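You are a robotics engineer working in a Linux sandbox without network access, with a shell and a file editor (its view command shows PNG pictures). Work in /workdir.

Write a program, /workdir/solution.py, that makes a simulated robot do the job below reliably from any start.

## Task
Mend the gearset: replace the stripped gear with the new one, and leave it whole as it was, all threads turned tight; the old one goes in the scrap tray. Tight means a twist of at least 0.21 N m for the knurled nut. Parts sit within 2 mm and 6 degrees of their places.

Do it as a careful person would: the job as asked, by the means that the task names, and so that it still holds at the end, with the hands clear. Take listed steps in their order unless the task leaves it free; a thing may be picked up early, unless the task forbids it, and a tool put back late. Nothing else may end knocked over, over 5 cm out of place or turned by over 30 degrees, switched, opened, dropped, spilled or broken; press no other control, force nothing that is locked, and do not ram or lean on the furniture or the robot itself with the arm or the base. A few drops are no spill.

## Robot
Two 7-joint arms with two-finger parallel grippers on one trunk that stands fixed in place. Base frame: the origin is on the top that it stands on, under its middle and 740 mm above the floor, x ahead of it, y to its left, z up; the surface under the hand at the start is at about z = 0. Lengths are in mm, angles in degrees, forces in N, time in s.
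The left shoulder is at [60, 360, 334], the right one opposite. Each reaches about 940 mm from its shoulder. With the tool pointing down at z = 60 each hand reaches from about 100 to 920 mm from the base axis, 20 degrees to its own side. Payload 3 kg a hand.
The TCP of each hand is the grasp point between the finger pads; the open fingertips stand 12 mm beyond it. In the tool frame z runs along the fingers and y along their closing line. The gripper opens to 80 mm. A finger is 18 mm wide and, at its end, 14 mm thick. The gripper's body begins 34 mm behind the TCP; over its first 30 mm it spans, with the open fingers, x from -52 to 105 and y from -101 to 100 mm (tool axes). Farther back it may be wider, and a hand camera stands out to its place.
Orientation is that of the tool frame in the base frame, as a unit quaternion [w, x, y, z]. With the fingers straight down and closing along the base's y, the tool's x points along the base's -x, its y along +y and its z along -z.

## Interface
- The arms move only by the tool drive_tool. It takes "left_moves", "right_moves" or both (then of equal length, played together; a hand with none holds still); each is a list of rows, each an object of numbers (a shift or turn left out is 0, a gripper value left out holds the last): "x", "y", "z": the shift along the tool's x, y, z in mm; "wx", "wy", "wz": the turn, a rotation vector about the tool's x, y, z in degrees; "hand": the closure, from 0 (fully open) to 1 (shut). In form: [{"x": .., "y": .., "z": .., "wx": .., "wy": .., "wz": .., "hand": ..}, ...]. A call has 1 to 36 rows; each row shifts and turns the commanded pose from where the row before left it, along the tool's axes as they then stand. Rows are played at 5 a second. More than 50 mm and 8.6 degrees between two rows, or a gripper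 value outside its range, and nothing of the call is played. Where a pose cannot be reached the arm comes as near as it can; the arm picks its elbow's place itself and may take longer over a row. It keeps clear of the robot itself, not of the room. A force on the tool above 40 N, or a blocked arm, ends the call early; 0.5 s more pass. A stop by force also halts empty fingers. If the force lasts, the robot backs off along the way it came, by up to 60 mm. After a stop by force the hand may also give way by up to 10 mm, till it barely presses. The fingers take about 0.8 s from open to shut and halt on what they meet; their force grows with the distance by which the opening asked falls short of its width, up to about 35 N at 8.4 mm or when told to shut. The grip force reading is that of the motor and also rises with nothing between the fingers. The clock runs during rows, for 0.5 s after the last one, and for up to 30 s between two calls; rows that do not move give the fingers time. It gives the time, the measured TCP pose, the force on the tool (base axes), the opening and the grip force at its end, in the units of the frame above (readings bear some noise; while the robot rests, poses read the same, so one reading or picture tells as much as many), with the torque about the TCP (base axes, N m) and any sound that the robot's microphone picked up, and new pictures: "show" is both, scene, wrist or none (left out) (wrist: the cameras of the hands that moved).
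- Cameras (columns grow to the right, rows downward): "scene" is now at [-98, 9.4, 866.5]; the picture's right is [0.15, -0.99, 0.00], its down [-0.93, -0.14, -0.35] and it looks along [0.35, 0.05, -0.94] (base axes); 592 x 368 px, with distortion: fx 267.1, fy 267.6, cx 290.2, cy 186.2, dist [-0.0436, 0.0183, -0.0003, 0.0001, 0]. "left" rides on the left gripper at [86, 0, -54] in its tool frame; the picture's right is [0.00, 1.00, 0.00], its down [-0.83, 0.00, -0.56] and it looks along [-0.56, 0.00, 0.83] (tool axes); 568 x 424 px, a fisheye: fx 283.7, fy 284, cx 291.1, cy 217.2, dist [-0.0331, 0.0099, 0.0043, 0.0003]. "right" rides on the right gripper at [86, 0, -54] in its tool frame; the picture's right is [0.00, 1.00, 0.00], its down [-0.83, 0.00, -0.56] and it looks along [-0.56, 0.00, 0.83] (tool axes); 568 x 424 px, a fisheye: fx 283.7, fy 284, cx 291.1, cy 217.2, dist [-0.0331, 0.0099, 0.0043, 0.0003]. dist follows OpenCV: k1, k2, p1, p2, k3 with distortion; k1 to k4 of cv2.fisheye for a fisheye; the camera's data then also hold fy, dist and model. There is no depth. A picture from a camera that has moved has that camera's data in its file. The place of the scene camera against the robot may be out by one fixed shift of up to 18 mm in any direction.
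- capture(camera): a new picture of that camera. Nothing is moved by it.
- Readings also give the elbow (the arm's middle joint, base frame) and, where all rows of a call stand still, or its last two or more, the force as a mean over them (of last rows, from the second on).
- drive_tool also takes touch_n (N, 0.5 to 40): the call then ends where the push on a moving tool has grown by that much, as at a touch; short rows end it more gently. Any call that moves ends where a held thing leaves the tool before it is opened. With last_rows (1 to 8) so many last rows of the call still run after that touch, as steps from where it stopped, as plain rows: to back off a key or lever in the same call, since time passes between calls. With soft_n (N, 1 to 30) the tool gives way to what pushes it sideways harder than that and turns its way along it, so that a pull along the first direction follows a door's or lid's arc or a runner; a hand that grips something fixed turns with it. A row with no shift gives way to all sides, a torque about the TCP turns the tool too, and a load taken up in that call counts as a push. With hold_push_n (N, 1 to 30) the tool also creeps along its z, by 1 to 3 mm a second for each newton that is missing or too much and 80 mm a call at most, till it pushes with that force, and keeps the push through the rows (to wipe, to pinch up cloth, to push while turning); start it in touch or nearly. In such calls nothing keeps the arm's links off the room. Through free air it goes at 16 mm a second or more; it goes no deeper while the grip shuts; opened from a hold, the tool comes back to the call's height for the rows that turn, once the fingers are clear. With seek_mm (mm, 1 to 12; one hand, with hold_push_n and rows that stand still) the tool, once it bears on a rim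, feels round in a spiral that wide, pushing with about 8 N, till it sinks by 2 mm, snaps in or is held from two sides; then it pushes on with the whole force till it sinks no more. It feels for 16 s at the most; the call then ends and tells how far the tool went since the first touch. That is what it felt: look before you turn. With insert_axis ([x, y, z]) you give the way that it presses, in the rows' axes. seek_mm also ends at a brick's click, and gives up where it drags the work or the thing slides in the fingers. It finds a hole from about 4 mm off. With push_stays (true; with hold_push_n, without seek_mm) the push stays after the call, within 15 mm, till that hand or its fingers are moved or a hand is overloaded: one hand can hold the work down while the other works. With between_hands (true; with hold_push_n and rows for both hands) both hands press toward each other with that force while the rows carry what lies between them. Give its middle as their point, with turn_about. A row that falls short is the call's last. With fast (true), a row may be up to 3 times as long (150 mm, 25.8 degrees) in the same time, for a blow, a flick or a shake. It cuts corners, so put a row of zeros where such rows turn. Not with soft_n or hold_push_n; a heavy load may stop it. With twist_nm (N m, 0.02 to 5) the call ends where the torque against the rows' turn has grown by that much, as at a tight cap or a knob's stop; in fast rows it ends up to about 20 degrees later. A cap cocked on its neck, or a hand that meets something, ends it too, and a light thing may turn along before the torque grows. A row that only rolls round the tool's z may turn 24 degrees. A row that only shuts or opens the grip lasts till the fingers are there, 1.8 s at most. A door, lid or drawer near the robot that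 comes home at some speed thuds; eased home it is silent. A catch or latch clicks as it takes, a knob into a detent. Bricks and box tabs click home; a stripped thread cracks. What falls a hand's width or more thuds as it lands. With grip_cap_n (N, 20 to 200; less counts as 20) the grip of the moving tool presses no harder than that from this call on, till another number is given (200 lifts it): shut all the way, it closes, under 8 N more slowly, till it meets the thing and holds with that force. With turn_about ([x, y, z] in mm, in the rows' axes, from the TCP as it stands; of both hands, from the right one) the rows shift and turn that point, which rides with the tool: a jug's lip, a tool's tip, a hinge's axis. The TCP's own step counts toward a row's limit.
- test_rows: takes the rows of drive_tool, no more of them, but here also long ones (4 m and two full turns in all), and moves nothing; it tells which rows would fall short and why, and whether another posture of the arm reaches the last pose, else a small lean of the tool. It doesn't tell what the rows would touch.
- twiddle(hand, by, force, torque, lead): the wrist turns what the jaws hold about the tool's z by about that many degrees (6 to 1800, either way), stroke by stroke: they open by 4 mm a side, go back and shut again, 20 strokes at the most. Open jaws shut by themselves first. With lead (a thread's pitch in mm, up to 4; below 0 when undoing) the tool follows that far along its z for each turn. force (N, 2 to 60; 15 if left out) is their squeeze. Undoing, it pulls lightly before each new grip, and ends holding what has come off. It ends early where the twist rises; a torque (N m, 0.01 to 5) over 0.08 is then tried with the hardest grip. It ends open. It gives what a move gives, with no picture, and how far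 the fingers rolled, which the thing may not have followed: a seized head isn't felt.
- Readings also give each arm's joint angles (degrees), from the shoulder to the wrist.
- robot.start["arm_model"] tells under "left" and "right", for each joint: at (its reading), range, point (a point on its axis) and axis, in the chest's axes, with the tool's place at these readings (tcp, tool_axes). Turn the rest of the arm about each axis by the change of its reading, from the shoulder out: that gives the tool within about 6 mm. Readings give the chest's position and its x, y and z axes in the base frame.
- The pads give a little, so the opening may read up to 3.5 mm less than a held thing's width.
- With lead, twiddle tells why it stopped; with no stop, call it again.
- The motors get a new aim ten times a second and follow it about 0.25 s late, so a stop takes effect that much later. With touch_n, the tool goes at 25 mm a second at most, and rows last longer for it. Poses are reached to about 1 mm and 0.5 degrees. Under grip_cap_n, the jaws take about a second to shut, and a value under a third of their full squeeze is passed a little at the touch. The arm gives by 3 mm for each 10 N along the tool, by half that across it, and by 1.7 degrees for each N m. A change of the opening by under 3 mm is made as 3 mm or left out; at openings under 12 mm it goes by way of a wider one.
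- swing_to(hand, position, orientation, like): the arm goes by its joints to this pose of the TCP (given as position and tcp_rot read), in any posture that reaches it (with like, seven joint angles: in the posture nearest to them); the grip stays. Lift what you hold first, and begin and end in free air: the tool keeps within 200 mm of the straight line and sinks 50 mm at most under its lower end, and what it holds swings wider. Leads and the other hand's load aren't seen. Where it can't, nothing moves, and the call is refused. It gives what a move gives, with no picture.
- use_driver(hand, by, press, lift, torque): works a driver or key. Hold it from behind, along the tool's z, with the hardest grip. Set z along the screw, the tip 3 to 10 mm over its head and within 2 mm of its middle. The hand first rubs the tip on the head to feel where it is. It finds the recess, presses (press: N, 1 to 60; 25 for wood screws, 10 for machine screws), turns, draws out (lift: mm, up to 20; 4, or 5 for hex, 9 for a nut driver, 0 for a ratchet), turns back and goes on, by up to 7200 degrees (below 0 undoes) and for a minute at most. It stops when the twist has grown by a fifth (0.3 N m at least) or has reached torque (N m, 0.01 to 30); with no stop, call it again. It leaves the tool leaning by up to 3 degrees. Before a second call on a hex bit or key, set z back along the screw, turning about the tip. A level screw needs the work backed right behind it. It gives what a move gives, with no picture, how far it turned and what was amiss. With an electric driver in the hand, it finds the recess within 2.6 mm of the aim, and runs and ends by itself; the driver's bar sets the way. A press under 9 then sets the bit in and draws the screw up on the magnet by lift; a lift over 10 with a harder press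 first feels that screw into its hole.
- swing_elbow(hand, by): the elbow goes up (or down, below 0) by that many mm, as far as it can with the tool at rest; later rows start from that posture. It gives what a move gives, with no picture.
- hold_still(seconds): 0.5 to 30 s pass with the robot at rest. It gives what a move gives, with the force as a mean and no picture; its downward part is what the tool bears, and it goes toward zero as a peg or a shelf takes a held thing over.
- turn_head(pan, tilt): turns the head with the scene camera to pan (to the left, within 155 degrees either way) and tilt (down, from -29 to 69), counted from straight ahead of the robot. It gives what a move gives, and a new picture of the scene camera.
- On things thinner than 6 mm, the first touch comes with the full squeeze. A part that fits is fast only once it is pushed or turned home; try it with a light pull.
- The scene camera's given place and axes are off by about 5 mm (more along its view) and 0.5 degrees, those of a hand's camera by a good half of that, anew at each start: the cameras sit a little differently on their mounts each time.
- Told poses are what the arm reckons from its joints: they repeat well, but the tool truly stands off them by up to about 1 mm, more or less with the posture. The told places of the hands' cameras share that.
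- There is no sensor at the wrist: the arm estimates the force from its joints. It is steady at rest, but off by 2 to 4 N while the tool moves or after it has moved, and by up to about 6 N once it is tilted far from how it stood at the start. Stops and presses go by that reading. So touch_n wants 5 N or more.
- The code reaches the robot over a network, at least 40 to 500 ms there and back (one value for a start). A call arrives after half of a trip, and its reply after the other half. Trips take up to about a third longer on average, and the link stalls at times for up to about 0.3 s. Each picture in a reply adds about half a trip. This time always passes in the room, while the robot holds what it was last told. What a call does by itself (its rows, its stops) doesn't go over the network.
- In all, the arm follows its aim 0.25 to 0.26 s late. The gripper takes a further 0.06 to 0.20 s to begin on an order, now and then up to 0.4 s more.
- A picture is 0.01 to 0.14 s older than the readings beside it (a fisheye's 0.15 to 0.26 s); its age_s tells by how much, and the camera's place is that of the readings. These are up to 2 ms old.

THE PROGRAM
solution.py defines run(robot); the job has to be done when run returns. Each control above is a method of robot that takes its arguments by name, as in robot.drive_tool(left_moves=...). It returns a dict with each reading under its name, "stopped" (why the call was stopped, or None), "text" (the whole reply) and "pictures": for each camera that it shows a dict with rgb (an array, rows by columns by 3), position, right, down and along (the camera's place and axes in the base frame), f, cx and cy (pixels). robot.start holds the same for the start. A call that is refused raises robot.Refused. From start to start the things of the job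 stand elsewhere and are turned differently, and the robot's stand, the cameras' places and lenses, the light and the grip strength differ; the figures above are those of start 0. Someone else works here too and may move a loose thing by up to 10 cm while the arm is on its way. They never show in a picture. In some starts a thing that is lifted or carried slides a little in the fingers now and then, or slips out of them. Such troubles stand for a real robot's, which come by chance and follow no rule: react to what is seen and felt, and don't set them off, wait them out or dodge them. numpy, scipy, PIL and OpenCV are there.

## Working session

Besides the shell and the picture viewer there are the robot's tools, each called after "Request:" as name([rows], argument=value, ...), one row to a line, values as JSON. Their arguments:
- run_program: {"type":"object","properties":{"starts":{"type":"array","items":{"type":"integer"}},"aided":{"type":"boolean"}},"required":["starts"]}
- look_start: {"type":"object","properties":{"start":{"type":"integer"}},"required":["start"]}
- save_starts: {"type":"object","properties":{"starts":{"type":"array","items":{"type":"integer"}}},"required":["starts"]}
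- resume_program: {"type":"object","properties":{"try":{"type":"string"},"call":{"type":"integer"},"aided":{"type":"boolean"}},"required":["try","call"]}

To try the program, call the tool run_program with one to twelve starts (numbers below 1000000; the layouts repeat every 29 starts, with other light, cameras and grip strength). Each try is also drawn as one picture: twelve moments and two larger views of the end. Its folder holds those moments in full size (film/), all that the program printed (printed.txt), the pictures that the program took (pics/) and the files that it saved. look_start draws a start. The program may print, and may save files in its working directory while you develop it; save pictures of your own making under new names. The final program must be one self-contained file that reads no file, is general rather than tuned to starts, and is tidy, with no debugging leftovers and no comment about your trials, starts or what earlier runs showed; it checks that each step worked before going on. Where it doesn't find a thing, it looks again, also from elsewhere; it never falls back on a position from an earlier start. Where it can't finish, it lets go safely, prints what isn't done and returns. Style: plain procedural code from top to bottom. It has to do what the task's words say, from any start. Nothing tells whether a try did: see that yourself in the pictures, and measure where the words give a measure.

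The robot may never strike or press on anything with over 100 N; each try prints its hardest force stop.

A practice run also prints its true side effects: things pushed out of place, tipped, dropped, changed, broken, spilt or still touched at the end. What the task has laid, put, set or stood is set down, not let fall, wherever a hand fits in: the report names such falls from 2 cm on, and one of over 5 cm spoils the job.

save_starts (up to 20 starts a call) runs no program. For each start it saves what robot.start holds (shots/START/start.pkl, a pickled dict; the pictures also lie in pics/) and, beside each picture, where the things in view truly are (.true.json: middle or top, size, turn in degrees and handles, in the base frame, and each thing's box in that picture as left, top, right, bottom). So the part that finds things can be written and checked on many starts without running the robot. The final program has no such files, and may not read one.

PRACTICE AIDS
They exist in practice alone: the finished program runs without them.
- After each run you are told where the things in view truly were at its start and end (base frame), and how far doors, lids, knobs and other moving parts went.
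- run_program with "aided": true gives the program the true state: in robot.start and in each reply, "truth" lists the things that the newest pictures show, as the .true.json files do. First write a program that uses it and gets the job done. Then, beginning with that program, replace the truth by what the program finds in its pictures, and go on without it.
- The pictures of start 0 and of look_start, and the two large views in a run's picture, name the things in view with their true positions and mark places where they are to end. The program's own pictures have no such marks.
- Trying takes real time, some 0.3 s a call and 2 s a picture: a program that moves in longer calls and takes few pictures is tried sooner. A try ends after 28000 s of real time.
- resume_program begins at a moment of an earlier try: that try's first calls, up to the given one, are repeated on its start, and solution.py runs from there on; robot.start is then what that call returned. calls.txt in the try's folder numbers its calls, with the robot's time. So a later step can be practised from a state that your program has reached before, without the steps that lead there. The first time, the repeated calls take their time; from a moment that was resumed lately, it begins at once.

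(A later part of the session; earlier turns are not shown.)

Request:
run_program(starts=[146,147,148,149,150,151,152,153,154,155,156,157])

```text
start 146: the program ran to its end; ended at 829 s after 348 calls; force stops 1, the hardest at 40 N; side effects: none; picture: runs/031_start146/film.png
truly, at the start (base frame, mm): new gear middle [145.0, -212.0, 7.0], turned -22.0 degrees; planet gear middle [213.0, -71.0, 72.0], turned -90.0 degrees; planet gear middle [213.0, -9.0, 72.0], turned -90.0 degrees; retainer plate middle [186.0, -40.0, 87.0], turned -90.0 degrees; knurled nut middle [195.0, -40.0, 117.0], turned -90.0 degrees; stripped gear middle [159.0, -40.0, 72.0], turned -90.0 degrees; scrap top [118.0, 152.0, 4.0], turned -66.0 degrees; gear leaflet middle [476.0, 33.0, 133.0], turned -91.0 degrees; lid middle [640.0, 320.0, 153.0], turned -90.0 degrees; yellow parts bin middle [570.0, -510.0, 63.0], turned -87.0 degrees; lubricant can middle [640.0, 320.0, 81.0], turned -90.0 degrees
truly, at the end (base frame, mm): new gear middle [159.0, -40.0, 72.0], turned -90.0 degrees; planet gear middle [213.0, -71.0, 72.0], turned -90.0 degrees; planet gear middle [213.0, -9.0, 72.0], turned -90.0 degrees; retainer plate middle [186.0, -40.0, 87.0], turned -90.0 degrees; spacer sleeve middle [195.0, -40.0, 103.0], turned 60.0 degrees; knurled nut middle [195.0, -40.0, 117.0], turned -9.0 degrees; stripped gear middle [119.0, 153.0, 11.0], turned 135.0 degrees; scrap top [118.0, 152.0, 4.0], turned -66.0 degrees; lid middle [640.0, 320.0, 153.0], turned -90.0 degrees; yellow parts bin middle [570.0, -510.0, 63.0], turned -87.0 degrees; lubricant can middle [640.0, 320.0, 81.0], turned -90.0 degrees
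Setback: the nut slipped from the fingers
The gearset is mended.

start 147: the program ran to its end; ended at 749 s after 346 calls; force stops 0; side effects: none; picture: runs/031_start147/film.png
truly, at the start (base frame, mm): new gear middle [81.0, -77.0, 7.0], turned 140.0 degrees; planet gear middle [263.0, -121.0, 72.0], turned -90.0 degrees; planet gear middle [263.0, -58.0, 72.0], turned -90.0 degrees; retainer plate middle [236.0, -90.0, 87.0], turned -90.0 degrees; spacer sleeve middle [245.0, -90.0, 103.0], turned -90.0 degrees; knurled nut middle [245.0, -90.0, 117.0], turned -90.0 degrees; stripped gear middle [209.0, -90.0, 72.0], turned -90.0 degrees; scrap top [160.0, 59.0, 4.0], turned -123.0 degrees; lid middle [690.0, 270.0, 153.0], turned -90.0 degrees; lubricant can middle [690.0, 270.0, 81.0], turned -90.0 degrees; gear leaflet middle [517.0, -139.0, 133.0], turned -80.0 degrees; yellow parts bin middle [620.0, -560.0, 63.0], turned -87.0 degrees; enamel mug middle [235.0, -460.0, 40.0], turned -177.0 degrees
truly, at the end (base frame, mm): new gear middle [209.0, -90.0, 72.0], turned -180.0 degrees; planet gear middle [263.0, -121.0, 72.0], turned -90.0 degrees; planet gear middle [263.0, -58.0, 72.0], turned -90.0 degrees; retainer plate middle [236.0, -90.0, 87.0], turned -89.0 degrees; spacer sleeve middle [245.0, -90.0, 103.0], turned -89.0 degrees; knurled nut middle [245.0, -90.0, 117.0], turned 57.0 degrees; stripped gear middle [160.0, 56.0, 11.0], turned 30.0 degrees; scrap top [160.0, 58.0, 4.0], turned -123.0 degrees; lid middle [690.0, 270.0, 153.0], turned -90.0 degrees; gear leaflet middle [517.0, -139.0, 133.0], turned -80.0 degrees; lubricant can middle [690.0, 270.0, 81.0], turned -90.0 degrees
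The gearset is mended.

start 148: the program ran to its end; ended at 756 s after 319 calls; force stops 0; side effects: none; picture: runs/031_start148/film.png
truly, at the start (base frame, mm): new gear middle [312.0, -197.0, 7.0], turned 161.0 degrees; planet gear middle [263.0, -71.0, 72.0], turned -90.0 degrees; planet gear middle [263.0, -9.0, 72.0], turned -90.0 degrees; retainer plate middle [236.0, -40.0, 87.0], turned -90.0 degrees; knurled nut middle [245.0, -40.0, 117.0], turned -90.0 degrees; stripped gear middle [209.0, -40.0, 72.0], turned -90.0 degrees; scrap top [186.0, 132.0, 4.0], turned -91.0 degrees; lid middle [690.0, 320.0, 153.0], turned -90.0 degrees; yellow parts bin middle [620.0, -510.0, 63.0], turned -87.0 degrees; gear leaflet middle [565.0, -33.0, 133.0], turned -73.0 degrees; lubricant can middle [690.0, 320.0, 81.0], turned -90.0 degrees; enamel mug middle [235.0, -410.0, 40.0], turned -177.0 degrees
truly, at the end (base frame, mm): new gear middle [209.0, -40.0, 72.0], turned 90.0 degrees; planet gear middle [263.0, -71.0, 72.0], turned -90.0 degrees; planet gear middle [263.0, -9.0, 72.0], turned -90.0 degrees; retainer plate middle [236.0, -40.0, 87.0], turned -90.0 degrees; spacer sleeve middle [245.0, -40.0, 103.0], turned -91.0 degrees; knurled nut middle [245.0, -40.0, 117.0], turned -49.0 degrees; stripped gear middle [188.0, 133.0, 11.0], turned -60.0 degrees; scrap top [186.0, 132.0, 4.0], turned -91.0 degrees; lid middle [690.0, 320.0, 153.0], turned -90.0 degrees; lubricant can middle [690.0, 320.0, 81.0], turned -90.0 degrees; yellow parts bin middle [620.0, -510.0, 63.0], turned -87.0 degrees
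The gearset is mended.

start 149: the program ran to its end; ended at 908 s after 359 calls; force stops 0; side effects: none; picture: runs/031_start149/film.png
truly, at the start (base frame, mm): new gear middle [161.0, -115.0, 7.0], turned -159.0 degrees; planet gear middle [213.0, 29.0, 72.0], turned -90.0 degrees; planet gear middle [213.0, 92.0, 72.0], turned -90.0 degrees; retainer plate middle [186.0, 60.0, 87.0], turned -90.0 degrees; knurled nut middle [195.0, 60.0, 117.0], turned -90.0 degrees; stripped gear middle [159.0, 60.0, 72.0], turned -90.0 degrees; scrap top [232.0, 286.0, 4.0], turned -93.0 degrees; lid middle [640.0, 420.0, 153.0], turned -90.0 degrees; lubricant can middle [640.0, 420.0, 81.0], turned -90.0 degrees; gear leaflet middle [449.0, 162.0, 133.0], turned -79.0 degrees; scrap tray middle [232.0, 286.0, 14.0], turned -93.0 degrees; thumb nut middle [200.0, 655.0, 7.0], turned -90.0 degrees
truly, at the end (base frame, mm): new gear middle [159.0, 60.0, 72.0], turned 0.0 degrees; planet gear middle [213.0, 29.0, 72.0], turned -90.0 degrees; planet gear middle [213.0, 92.0, 72.0], turned -90.0 degrees; retainer plate middle [186.0, 60.0, 87.0], turned -90.0 degrees; spacer sleeve middle [195.0, 60.0, 103.0], turned 118.0 degrees; knurled nut middle [195.0, 60.0, 117.0], turned -149.0 degrees; stripped gear middle [235.0, 284.0, 11.0], turned -75.0 degrees; scrap top [232.0, 286.0, 4.0], turned -93.0 degrees; lid middle [640.0, 420.0, 153.0], turned -90.0 degrees; lubricant can middle [640.0, 420.0, 81.0], turned -90.0 degrees; gear leaflet middle [449.0, 162.0, 133.0], turned -79.0 degrees; yellow parts bin middle [570.0, -410.0, 63.0], turned -87.0 degrees
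Setback: the retainer slipped from the fingers
The gearset is mended.

start 150: the program ran to its end; ended at 749 s after 323 calls; force stops 0; side effects: none; picture: runs/031_start150/film.png
truly, at the start (base frame, mm): new gear middle [332.0, -243.0, 7.0], turned 75.0 degrees; planet gear middle [263.0, -71.0, 72.0], turned -90.0 degrees; planet gear middle [263.0, -9.0, 72.0], turned -90.0 degrees; retainer plate middle [236.0, -40.0, 87.0], turned -90.0 degrees; spacer sleeve middle [245.0, -40.0, 103.0], turned -90.0 degrees; knurled nut middle [245.0, -40.0, 117.0], turned -90.0 degrees; stripped gear middle [209.0, -40.0, 72.0], turned -90.0 degrees; scrap top [227.0, 152.0, 4.0], turned -110.0 degrees; gear leaflet middle [545.0, 55.0, 133.0], turned -94.0 degrees; lid middle [690.0, 320.0, 153.0], turned -90.0 degrees; lubricant can middle [690.0, 320.0, 81.0], turned -90.0 degrees; enamel mug middle [235.0, -410.0, 40.0], turned -177.0 degrees; yellow parts bin middle [620.0, -510.0, 63.0], turned -87.0 degrees; scrap tray middle [227.0, 152.0, 14.0], turned -110.0 degrees
truly, at the end (base frame, mm): new gear middle [208.0, -40.0, 72.0], turned -30.0 degrees; planet gear middle [263.0, -71.0, 72.0], turned -90.0 degrees; planet gear middle [263.0, -9.0, 72.0], turned -90.0 degrees; retainer plate middle [236.0, -40.0, 87.0], turned -90.0 degrees; spacer sleeve middle [245.0, -40.0, 103.0], turned -46.0 degrees; knurled nut middle [245.0, -40.0, 117.0], turned -139.0 degrees; stripped gear middle [231.0, 152.0, 11.0], turned -90.0 degrees; scrap top [227.0, 152.0, 4.0], turned -110.0 degrees; lid middle [690.0, 320.0, 153.0], turned -90.0 degrees; lubricant can middle [690.0, 320.0, 81.0], turned -90.0 degrees; yellow parts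 bin middle [620.0, -510.0, 63.0], turned -87.0 degrees
The gearset is mended.

start 151: the program ran to its end; ended at 723 s after 331 calls; force stops 0; side effects: none; picture: runs/031_start151/film.png
truly, at the start (base frame, mm): new gear middle [194.0, -254.0, 7.0], turned -106.0 degrees; planet gear middle [263.0, -71.0, 72.0], turned -90.0 degrees; planet gear middle [263.0, -9.0, 72.0], turned -90.0 degrees; retainer plate middle [236.0, -40.0, 87.0], turned -90.0 degrees; knurled nut middle [245.0, -40.0, 117.0], turned -90.0 degrees; stripped gear middle [209.0, -40.0, 72.0], turned -90.0 degrees; scrap top [263.0, 152.0, 4.0], turned -96.0 degrees; lid middle [690.0, 320.0, 153.0], turned -90.0 degrees; lubricant can middle [690.0, 320.0, 81.0], turned -90.0 degrees; yellow parts bin middle [620.0, -510.0, 63.0], turned -87.0 degrees; gear leaflet middle [450.0, -19.0, 133.0], turned -94.0 degrees
truly, at the end (base frame, mm): new gear middle [209.0, -40.0, 72.0], turned -105.0 degrees; planet gear middle [263.0, -71.0, 72.0], turned -90.0 degrees; planet gear middle [263.0, -9.0, 72.0], turned -90.0 degrees; retainer plate middle [236.0, -40.0, 87.0], turned -90.0 degrees; spacer sleeve middle [245.0, -40.0, 103.0], turned -121.0 degrees; knurled nut middle [245.0, -40.0, 117.0], turned 116.0 degrees; stripped gear middle [273.0, 153.0, 11.0], turned 60.0 degrees; scrap top [263.0, 152.0, 4.0], turned -96.0 degrees; lid middle [690.0, 320.0, 153.0], turned -90.0 degrees; lubricant can middle [690.0, 320.0, 81.0], turned -90.0 degrees; yellow parts bin middle [620.0, -510.0, 63.0], turned -87.0 degrees
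The gearset is mended.

start 152: the program ran to its end; ended at 704 s after 319 calls; force stops 0; side effects: none; picture: runs/031_start152/film.png
truly, at the start (base frame, mm): new gear middle [326.0, -153.0, 7.0], turned -55.0 degrees; planet gear middle [263.0, -71.0, 72.0], turned -90.0 degrees; planet gear middle [263.0, -9.0, 72.0], turned -90.0 degrees; retainer plate middle [236.0, -40.0, 87.0], turned -90.0 degrees; spacer sleeve middle [245.0, -40.0, 103.0], turned -90.0 degrees; knurled nut middle [245.0, -40.0, 117.0], turned -90.0 degrees; stripped gear middle [209.0, -40.0, 72.0], turned -90.0 degrees; scrap top [275.0, 179.0, 4.0], turned -91.0 degrees; gear leaflet middle [546.0, 16.0, 133.0], turned -105.0 degrees; lid middle [690.0, 320.0, 153.0], turned -90.0 degrees; lubricant can middle [690.0, 320.0, 81.0], turned -90.0 degrees; yellow parts bin middle [620.0, -510.0, 63.0], turned -87.0 degrees; scrap tray middle [275.0, 179.0, 14.0], turned -91.0 degrees
truly, at the end (base frame, mm): new gear middle [209.0, -40.0, 72.0], turned -30.0 degrees; planet gear middle [263.0, -71.0, 72.0], turned -90.0 degrees; planet gear middle [263.0, -9.0, 72.0], turned -90.0 degrees; retainer plate middle [236.0, -40.0, 87.0], turned -90.0 degrees; spacer sleeve middle [245.0, -40.0, 103.0], turned -121.0 degrees; knurled nut middle [245.0, -40.0, 117.0], turned -50.0 degrees; stripped gear middle [275.0, 176.0, 11.0], turned -120.0 degrees; scrap top [275.0, 179.0, 4.0], turned -91.0 degrees; lid middle [690.0, 320.0, 153.0], turned -90.0 degrees; lubricant can middle [690.0, 320.0, 81.0], turned -90.0 degrees; yellow parts bin middle [620.0, -510.0, 63.0], turned -87.0 degrees
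The gearset is mended.

start 153: the program ran to its end; ended at 701 s after 319 calls; force stops 0; side effects: none; picture: runs/031_start153/film.png
truly, at the start (base frame, mm): new gear middle [181.0, -196.0, 7.0], turned 40.0 degrees; planet gear middle [263.0, -71.0, 72.0], turned -90.0 degrees; planet gear middle [263.0, -9.0, 72.0], turned -90.0 degrees; retainer plate middle [236.0, -40.0, 87.0], turned -90.0 degrees; knurled nut middle [245.0, -40.0, 117.0], turned -90.0 degrees; stripped gear middle [209.0, -40.0, 72.0], turned -90.0 degrees; scrap top [135.0, 141.0, 4.0], turned -80.0 degrees; lid middle [690.0, 320.0, 153.0], turned -90.0 degrees; lubricant can middle [690.0, 320.0, 81.0], turned -90.0 degrees; gear leaflet middle [533.0, -96.0, 133.0], turned -104.0 degrees; yellow parts bin middle [620.0, -510.0, 63.0], turned -87.0 degrees; enamel mug middle [235.0, -410.0, 40.0], turned -177.0 degrees
truly, at the end (base frame, mm): new gear middle [209.0, -40.0, 72.0], turned -45.0 degrees; planet gear middle [263.0, -71.0, 72.0], turned -90.0 degrees; planet gear middle [263.0, -9.0, 72.0], turned -90.0 degrees; retainer plate middle [236.0, -40.0, 87.0], turned -90.0 degrees; spacer sleeve middle [245.0, -40.0, 103.0], turned -19.0 degrees; knurled nut middle [245.0, -40.0, 117.0], turned 71.0 degrees; stripped gear middle [138.0, 143.0, 11.0], turned -90.0 degrees; scrap top [135.0, 141.0, 4.0], turned -80.0 degrees; lid middle [690.0, 320.0, 153.0], turned -90.0 degrees; lubricant can middle [690.0, 320.0, 81.0], turned -90.0 degrees; yellow parts bin middle [620.0, -510.0, 63.0], turned -87.0 degrees
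The gearset is mended.

start 154: the program ran to its end; ended at 701 s after 322 calls; force stops 0; side effects: none; picture: runs/031_start154/film.png
truly, at the start (base frame, mm): new gear middle [310.0, -232.0, 7.0], turned 115.0 degrees; planet gear middle [263.0, -71.0, 72.0], turned -90.0 degrees; planet gear middle [263.0, -9.0, 72.0], turned -90.0 degrees; retainer plate middle [236.0, -40.0, 87.0], turned -90.0 degrees; knurled nut middle [245.0, -40.0, 117.0], turned -90.0 degrees; stripped gear middle [209.0, -40.0, 72.0], turned -90.0 degrees; scrap top [320.0, 188.0, 4.0], turned -111.0 degrees; lid middle [690.0, 320.0, 153.0], turned -90.0 degrees; lubricant can middle [690.0, 320.0, 81.0], turned -90.0 degrees; gear leaflet middle [520.0, -168.0, 133.0], turned -71.0 degrees; yellow parts bin middle [620.0, -510.0, 63.0], turned -87.0 degrees
truly, at the end (base frame, mm): new gear middle [209.0, -40.0, 72.0], turned -180.0 degrees; planet gear middle [263.0, -71.0, 72.0], turned -90.0 degrees; planet gear middle [263.0, -9.0, 72.0], turned -90.0 degrees; retainer plate middle [236.0, -40.0, 87.0], turned -90.0 degrees; spacer sleeve middle [245.0, -40.0, 103.0], turned -139.0 degrees; knurled nut middle [245.0, -40.0, 117.0], turned -95.0 degrees; stripped gear middle [318.0, 188.0, 11.0], turned -135.0 degrees; scrap top [320.0, 188.0, 4.0], turned -111.0 degrees; lid middle [690.0, 320.0, 153.0], turned -90.0 degrees; gear leaflet middle [520.0, -168.0, 133.0], turned -71.0 degrees; yellow parts bin middle [620.0, -510.0, 63.0], turned -87.0 degrees; lubricant can middle [690.0, 320.0, 81.0], turned -90.0 degrees
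The gearset is mended.

start 155: the program ran to its end; ended at 717 s after 322 calls; force stops 0; side effects: none; picture: runs/031_start155/film.png
truly, at the start (base frame, mm): new gear middle [400.0, -200.0, 7.0], turned 101.0 degrees; planet gear middle [263.0, -71.0, 72.0], turned -90.0 degrees; planet gear middle [263.0, -8.0, 72.0], turned -90.0 degrees; retainer plate middle [236.0, -40.0, 87.0], turned -90.0 degrees; knurled nut middle [245.0, -40.0, 117.0], turned -90.0 degrees; stripped gear middle [209.0, -40.0, 72.0], turned -90.0 degrees; scrap top [130.0, 166.0, 4.0], turned -80.0 degrees; lid middle [690.0, 320.0, 153.0], turned -90.0 degrees; lubricant can middle [690.0, 320.0, 81.0], turned -90.0 degrees; gear leaflet middle [439.0, 71.0, 133.0], turned -82.0 degrees; yellow parts bin middle [620.0, -510.0, 63.0], turned -87.0 degrees
truly, at the end (base frame, mm): new gear middle [209.0, -40.0, 72.0], turned 0.0 degrees; planet gear middle [263.0, -71.0, 72.0], turned -90.0 degrees; planet gear middle [263.0, -8.0, 72.0], turned -90.0 degrees; retainer plate middle [236.0, -40.0, 87.0], turned -90.0 degrees; spacer sleeve middle [245.0, -40.0, 103.0], turned -69.0 degrees; knurled nut middle [245.0, -40.0, 117.0], turned -155.0 degrees; stripped gear middle [133.0, 168.0, 11.0], turned -104.0 degrees; scrap top [130.0, 166.0, 4.0], turned -80.0 degrees; lid middle [690.0, 320.0, 153.0], turned -90.0 degrees; lubricant can middle [690.0, 320.0, 81.0], turned -90.0 degrees; yellow parts bin middle [620.0, -510.0, 63.0], turned -87.0 degrees
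The gearset is mended.

start 156: the program ran to its end; ended at 716 s after 327 calls; force stops 0; side effects: none; picture: runs/031_start156/film.png
truly, at the start (base frame, mm): new gear middle [356.0, 27.0, 7.0], turned 154.0 degrees; planet gear middle [263.0, -71.0, 72.0], turned -90.0 degrees; planet gear middle [263.0, -9.0, 72.0], turned -90.0 degrees; retainer plate middle [236.0, -40.0, 87.0], turned -90.0 degrees; knurled nut middle [245.0, -40.0, 117.0], turned -90.0 degrees; stripped gear middle [209.0, -40.0, 72.0], turned -90.0 degrees; scrap top [210.0, 193.0, 4.0], turned -83.0 degrees; lid middle [690.0, 320.0, 153.0], turned -90.0 degrees; lubricant can middle [690.0, 320.0, 81.0], turned -90.0 degrees; gear leaflet middle [525.0, 39.0, 133.0], turned -86.0 degrees; yellow parts bin middle [620.0, -510.0, 63.0], turned -87.0 degrees; scrap tray middle [210.0, 193.0, 14.0], turned -83.0 degrees
truly, at the end (base frame, mm): new gear middle [209.0, -40.0, 72.0], turned 0.0 degrees; planet gear middle [263.0, -71.0, 72.0], turned -90.0 degrees; planet gear middle [263.0, -9.0, 72.0], turned -90.0 degrees; retainer plate middle [236.0, -40.0, 87.0], turned -90.0 degrees; spacer sleeve middle [245.0, -40.0, 103.0], turned 15.0 degrees; knurled nut middle [245.0, -40.0, 117.0], turned -123.0 degrees; stripped gear middle [207.0, 192.0, 11.0], turned -90.0 degrees; scrap top [210.0, 193.0, 4.0], turned -83.0 degrees; lid middle [690.0, 320.0, 153.0], turned -90.0 degrees; lubricant can middle [690.0, 320.0, 81.0], turned -90.0 degrees; yellow parts bin middle [620.0, -510.0, 63.0], turned -87.0 degrees
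The gearset is mended.

start 157: the program ran to its end; ended at 755 s after 349 calls; force stops 0; side effects: none; picture: runs/031_start157/film.png
truly, at the start (base frame, mm): new gear middle [45.0, -207.0, 7.0], turned 152.0 degrees; planet gear middle [263.0, -171.0, 72.0], turned -90.0 degrees; planet gear middle [263.0, -108.0, 72.0], turned -90.0 degrees; retainer plate middle [236.0, -140.0, 87.0], turned -90.0 degrees; spacer sleeve middle [245.0, -140.0, 103.0], turned -90.0 degrees; knurled nut middle [245.0, -140.0, 117.0], turned -90.0 degrees; stripped gear middle [209.0, -140.0, 72.0], turned -90.0 degrees; scrap top [160.0, 38.0, 4.0], turned -78.0 degrees; gear leaflet middle [512.0, -172.0, 133.0], turned -96.0 degrees; enamel mug middle [235.0, -510.0, 40.0], turned -177.0 degrees; lid middle [690.0, 220.0, 153.0], turned -90.0 degrees; yellow parts bin middle [620.0, -610.0, 63.0], turned -87.0 degrees
truly, at the end (base frame, mm): new gear middle [209.0, -140.0, 72.0], turned 75.0 degrees; planet gear middle [263.0, -171.0, 72.0], turned -90.0 degrees; planet gear middle [263.0, -108.0, 72.0], turned -90.0 degrees; retainer plate middle [236.0, -140.0, 87.0], turned -90.0 degrees; spacer sleeve middle [245.0, -140.0, 103.0], turned -46.0 degrees; knurled nut middle [245.0, -140.0, 117.0], turned 61.0 degrees; stripped gear middle [159.0, 38.0, 11.0], turned -75.0 degrees; scrap top [160.0, 38.0, 4.0], turned -78.0 degrees; lid middle [690.0, 220.0, 153.0], turned -90.0 degrees; gear leaflet middle [512.0, -172.0, 133.0], turned -96.0 degrees
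The gearset is mended.
```

```bash
cd /workdir && cmp solution.py final.py && wc -l solution.py && python3 -m py_compile solution.py && ls runs | tail -14 && ls runs/031_start146 && cat runs/031_start146/printed.txt | tail -20 && grep -n -i -E "stop|force" runs/031_start146/calls.txt | head -20
```

```text
1954 solution.py
029_start145
030_start145
031_start146
031_start147
031_start148
031_start149
031_start150
031_start151
031_start152
031_start153
031_start154
031_start155
031_start156
031_start157
calls.txt
film
film.png
pics
printed.txt
solution.py
Setback: the nut slipped from the fingers
The gearset is mended.
```

```bash
cd /workdir && cmp solution.py runs/031_start146/solution.py && echo same; for d in runs/031_*; do echo "$d: $(tr '\n' '|' < $d/printed.txt)"; done; wc -l runs/031_start146/calls.txt; head -c 1500 runs/031_start146/calls.txt
```

```text
same
runs/031_start146: Setback: the nut slipped from the fingers|The gearset is mended.|
runs/031_start147: The gearset is mended.|
runs/031_start148: The gearset is mended.|
runs/031_start149: Setback: the retainer slipped from the fingers|The gearset is mended.|
runs/031_start150: The gearset is mended.|
runs/031_start151: The gearset is mended.|
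runs/031_start152: The gearset is mended.|
runs/031_start153: The gearset is mended.|
runs/031_start154: The gearset is mended.|
runs/031_start155: The gearset is mended.|
runs/031_start156: The gearset is mended.|
runs/031_start157: The gearset is mended.|
348 runs/031_start146/calls.txt
1 1.9 s swing_to
2 3.8 s swing_to
3 4.8 s drive_tool
4 6.9 s swing_to
5 7.8 s drive_tool
6 12.7 s swing_to
7 13.7 s drive_tool
8 18.3 s swing_to
9 19.2 s drive_tool
10 21.3 s swing_to
11 22.2 s drive_tool
12 24.3 s swing_to
13 25.2 s drive_tool
14 30.7 s swing_to
15 31.7 s drive_tool
16 36.9 s swing_to
17 37.8 s drive_tool
18 60.8 s drive_tool
19 64.1 s swing_to
20 69.2 s swing_to
21 69.5 s test_rows
22 70.5 s drive_tool
23 74.0 s drive_tool
24 78.9 s swing_to
25 79.1 s test_rows
26 80.1 s drive_tool
27 83.7 s drive_tool
28 86.2 s swing_to
29 86.4 s test_rows
30 87.4 s drive_tool
31 91.5 s drive_tool
32 94.9 s swing_to
33 97.8 s swing_to
34 98.0 s test_rows
35 99.0 s drive_tool
36 102.6 s drive_tool
37 105.9 s swing_to
38 106.2 s test_rows
39 107.1 s drive_tool
40 110.2 s drive_tool
41 113.3 s swing_to
42 113.6 s test_rows
43 114.5 s drive_tool
44 128.4 s drive_tool
45 129.9 s swing_to
46 130.2 s test_rows
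47 131.1 s drive_tool
48 133.1 s drive_tool
49 134.1 s drive_tool
50 136.0 s drive_tool
51 137.2 s drive_tool
52 138.5 s drive_tool
53 139.5 s drive_tool
54 140.8 s drive_tool
55 143.6 s drive_tool
56 145.3 s drive_tool
57 147.1 s drive_tool
58 148.7 s drive_tool
59 151.4 s drive_tool
60 152.4 s drive_tool
61 154.2 s drive_tool
62 157.0 s drive_tool
63 158.8 s drive_tool
64 160.5 s drive_tool
65 162.1 s drive_tool
66 164.8 s drive_tool
67 165.8 s drive_tool
68 167.7 s drive_tool
69 170.4 s drive_tool
70 172.2 s drive_tool
71 174.0 s drive_tool
72 175.7 s drive_tool
73 178.5
```

View /workdir/runs/031_start146/film.png

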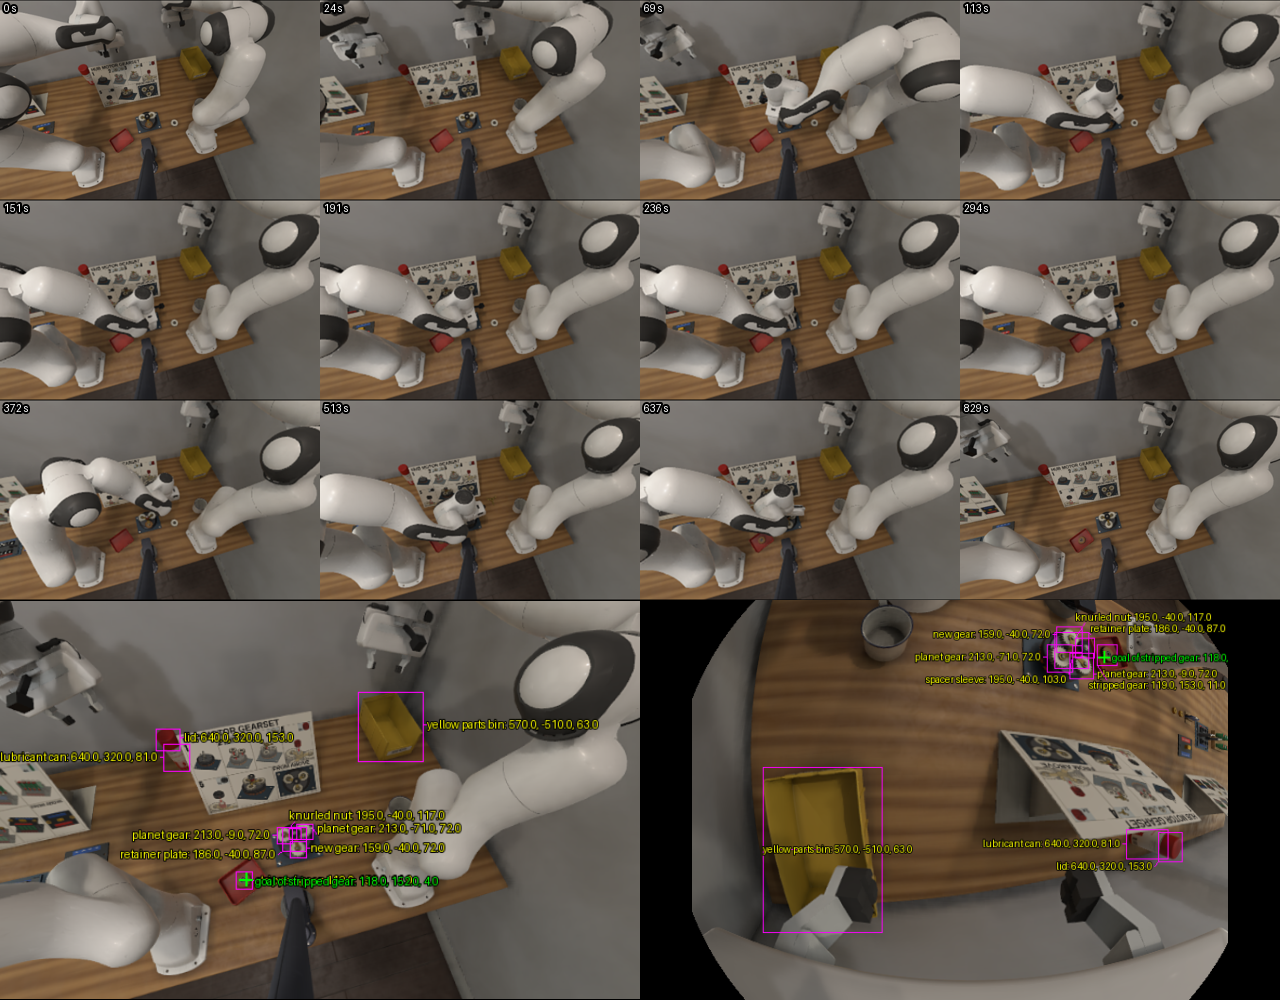

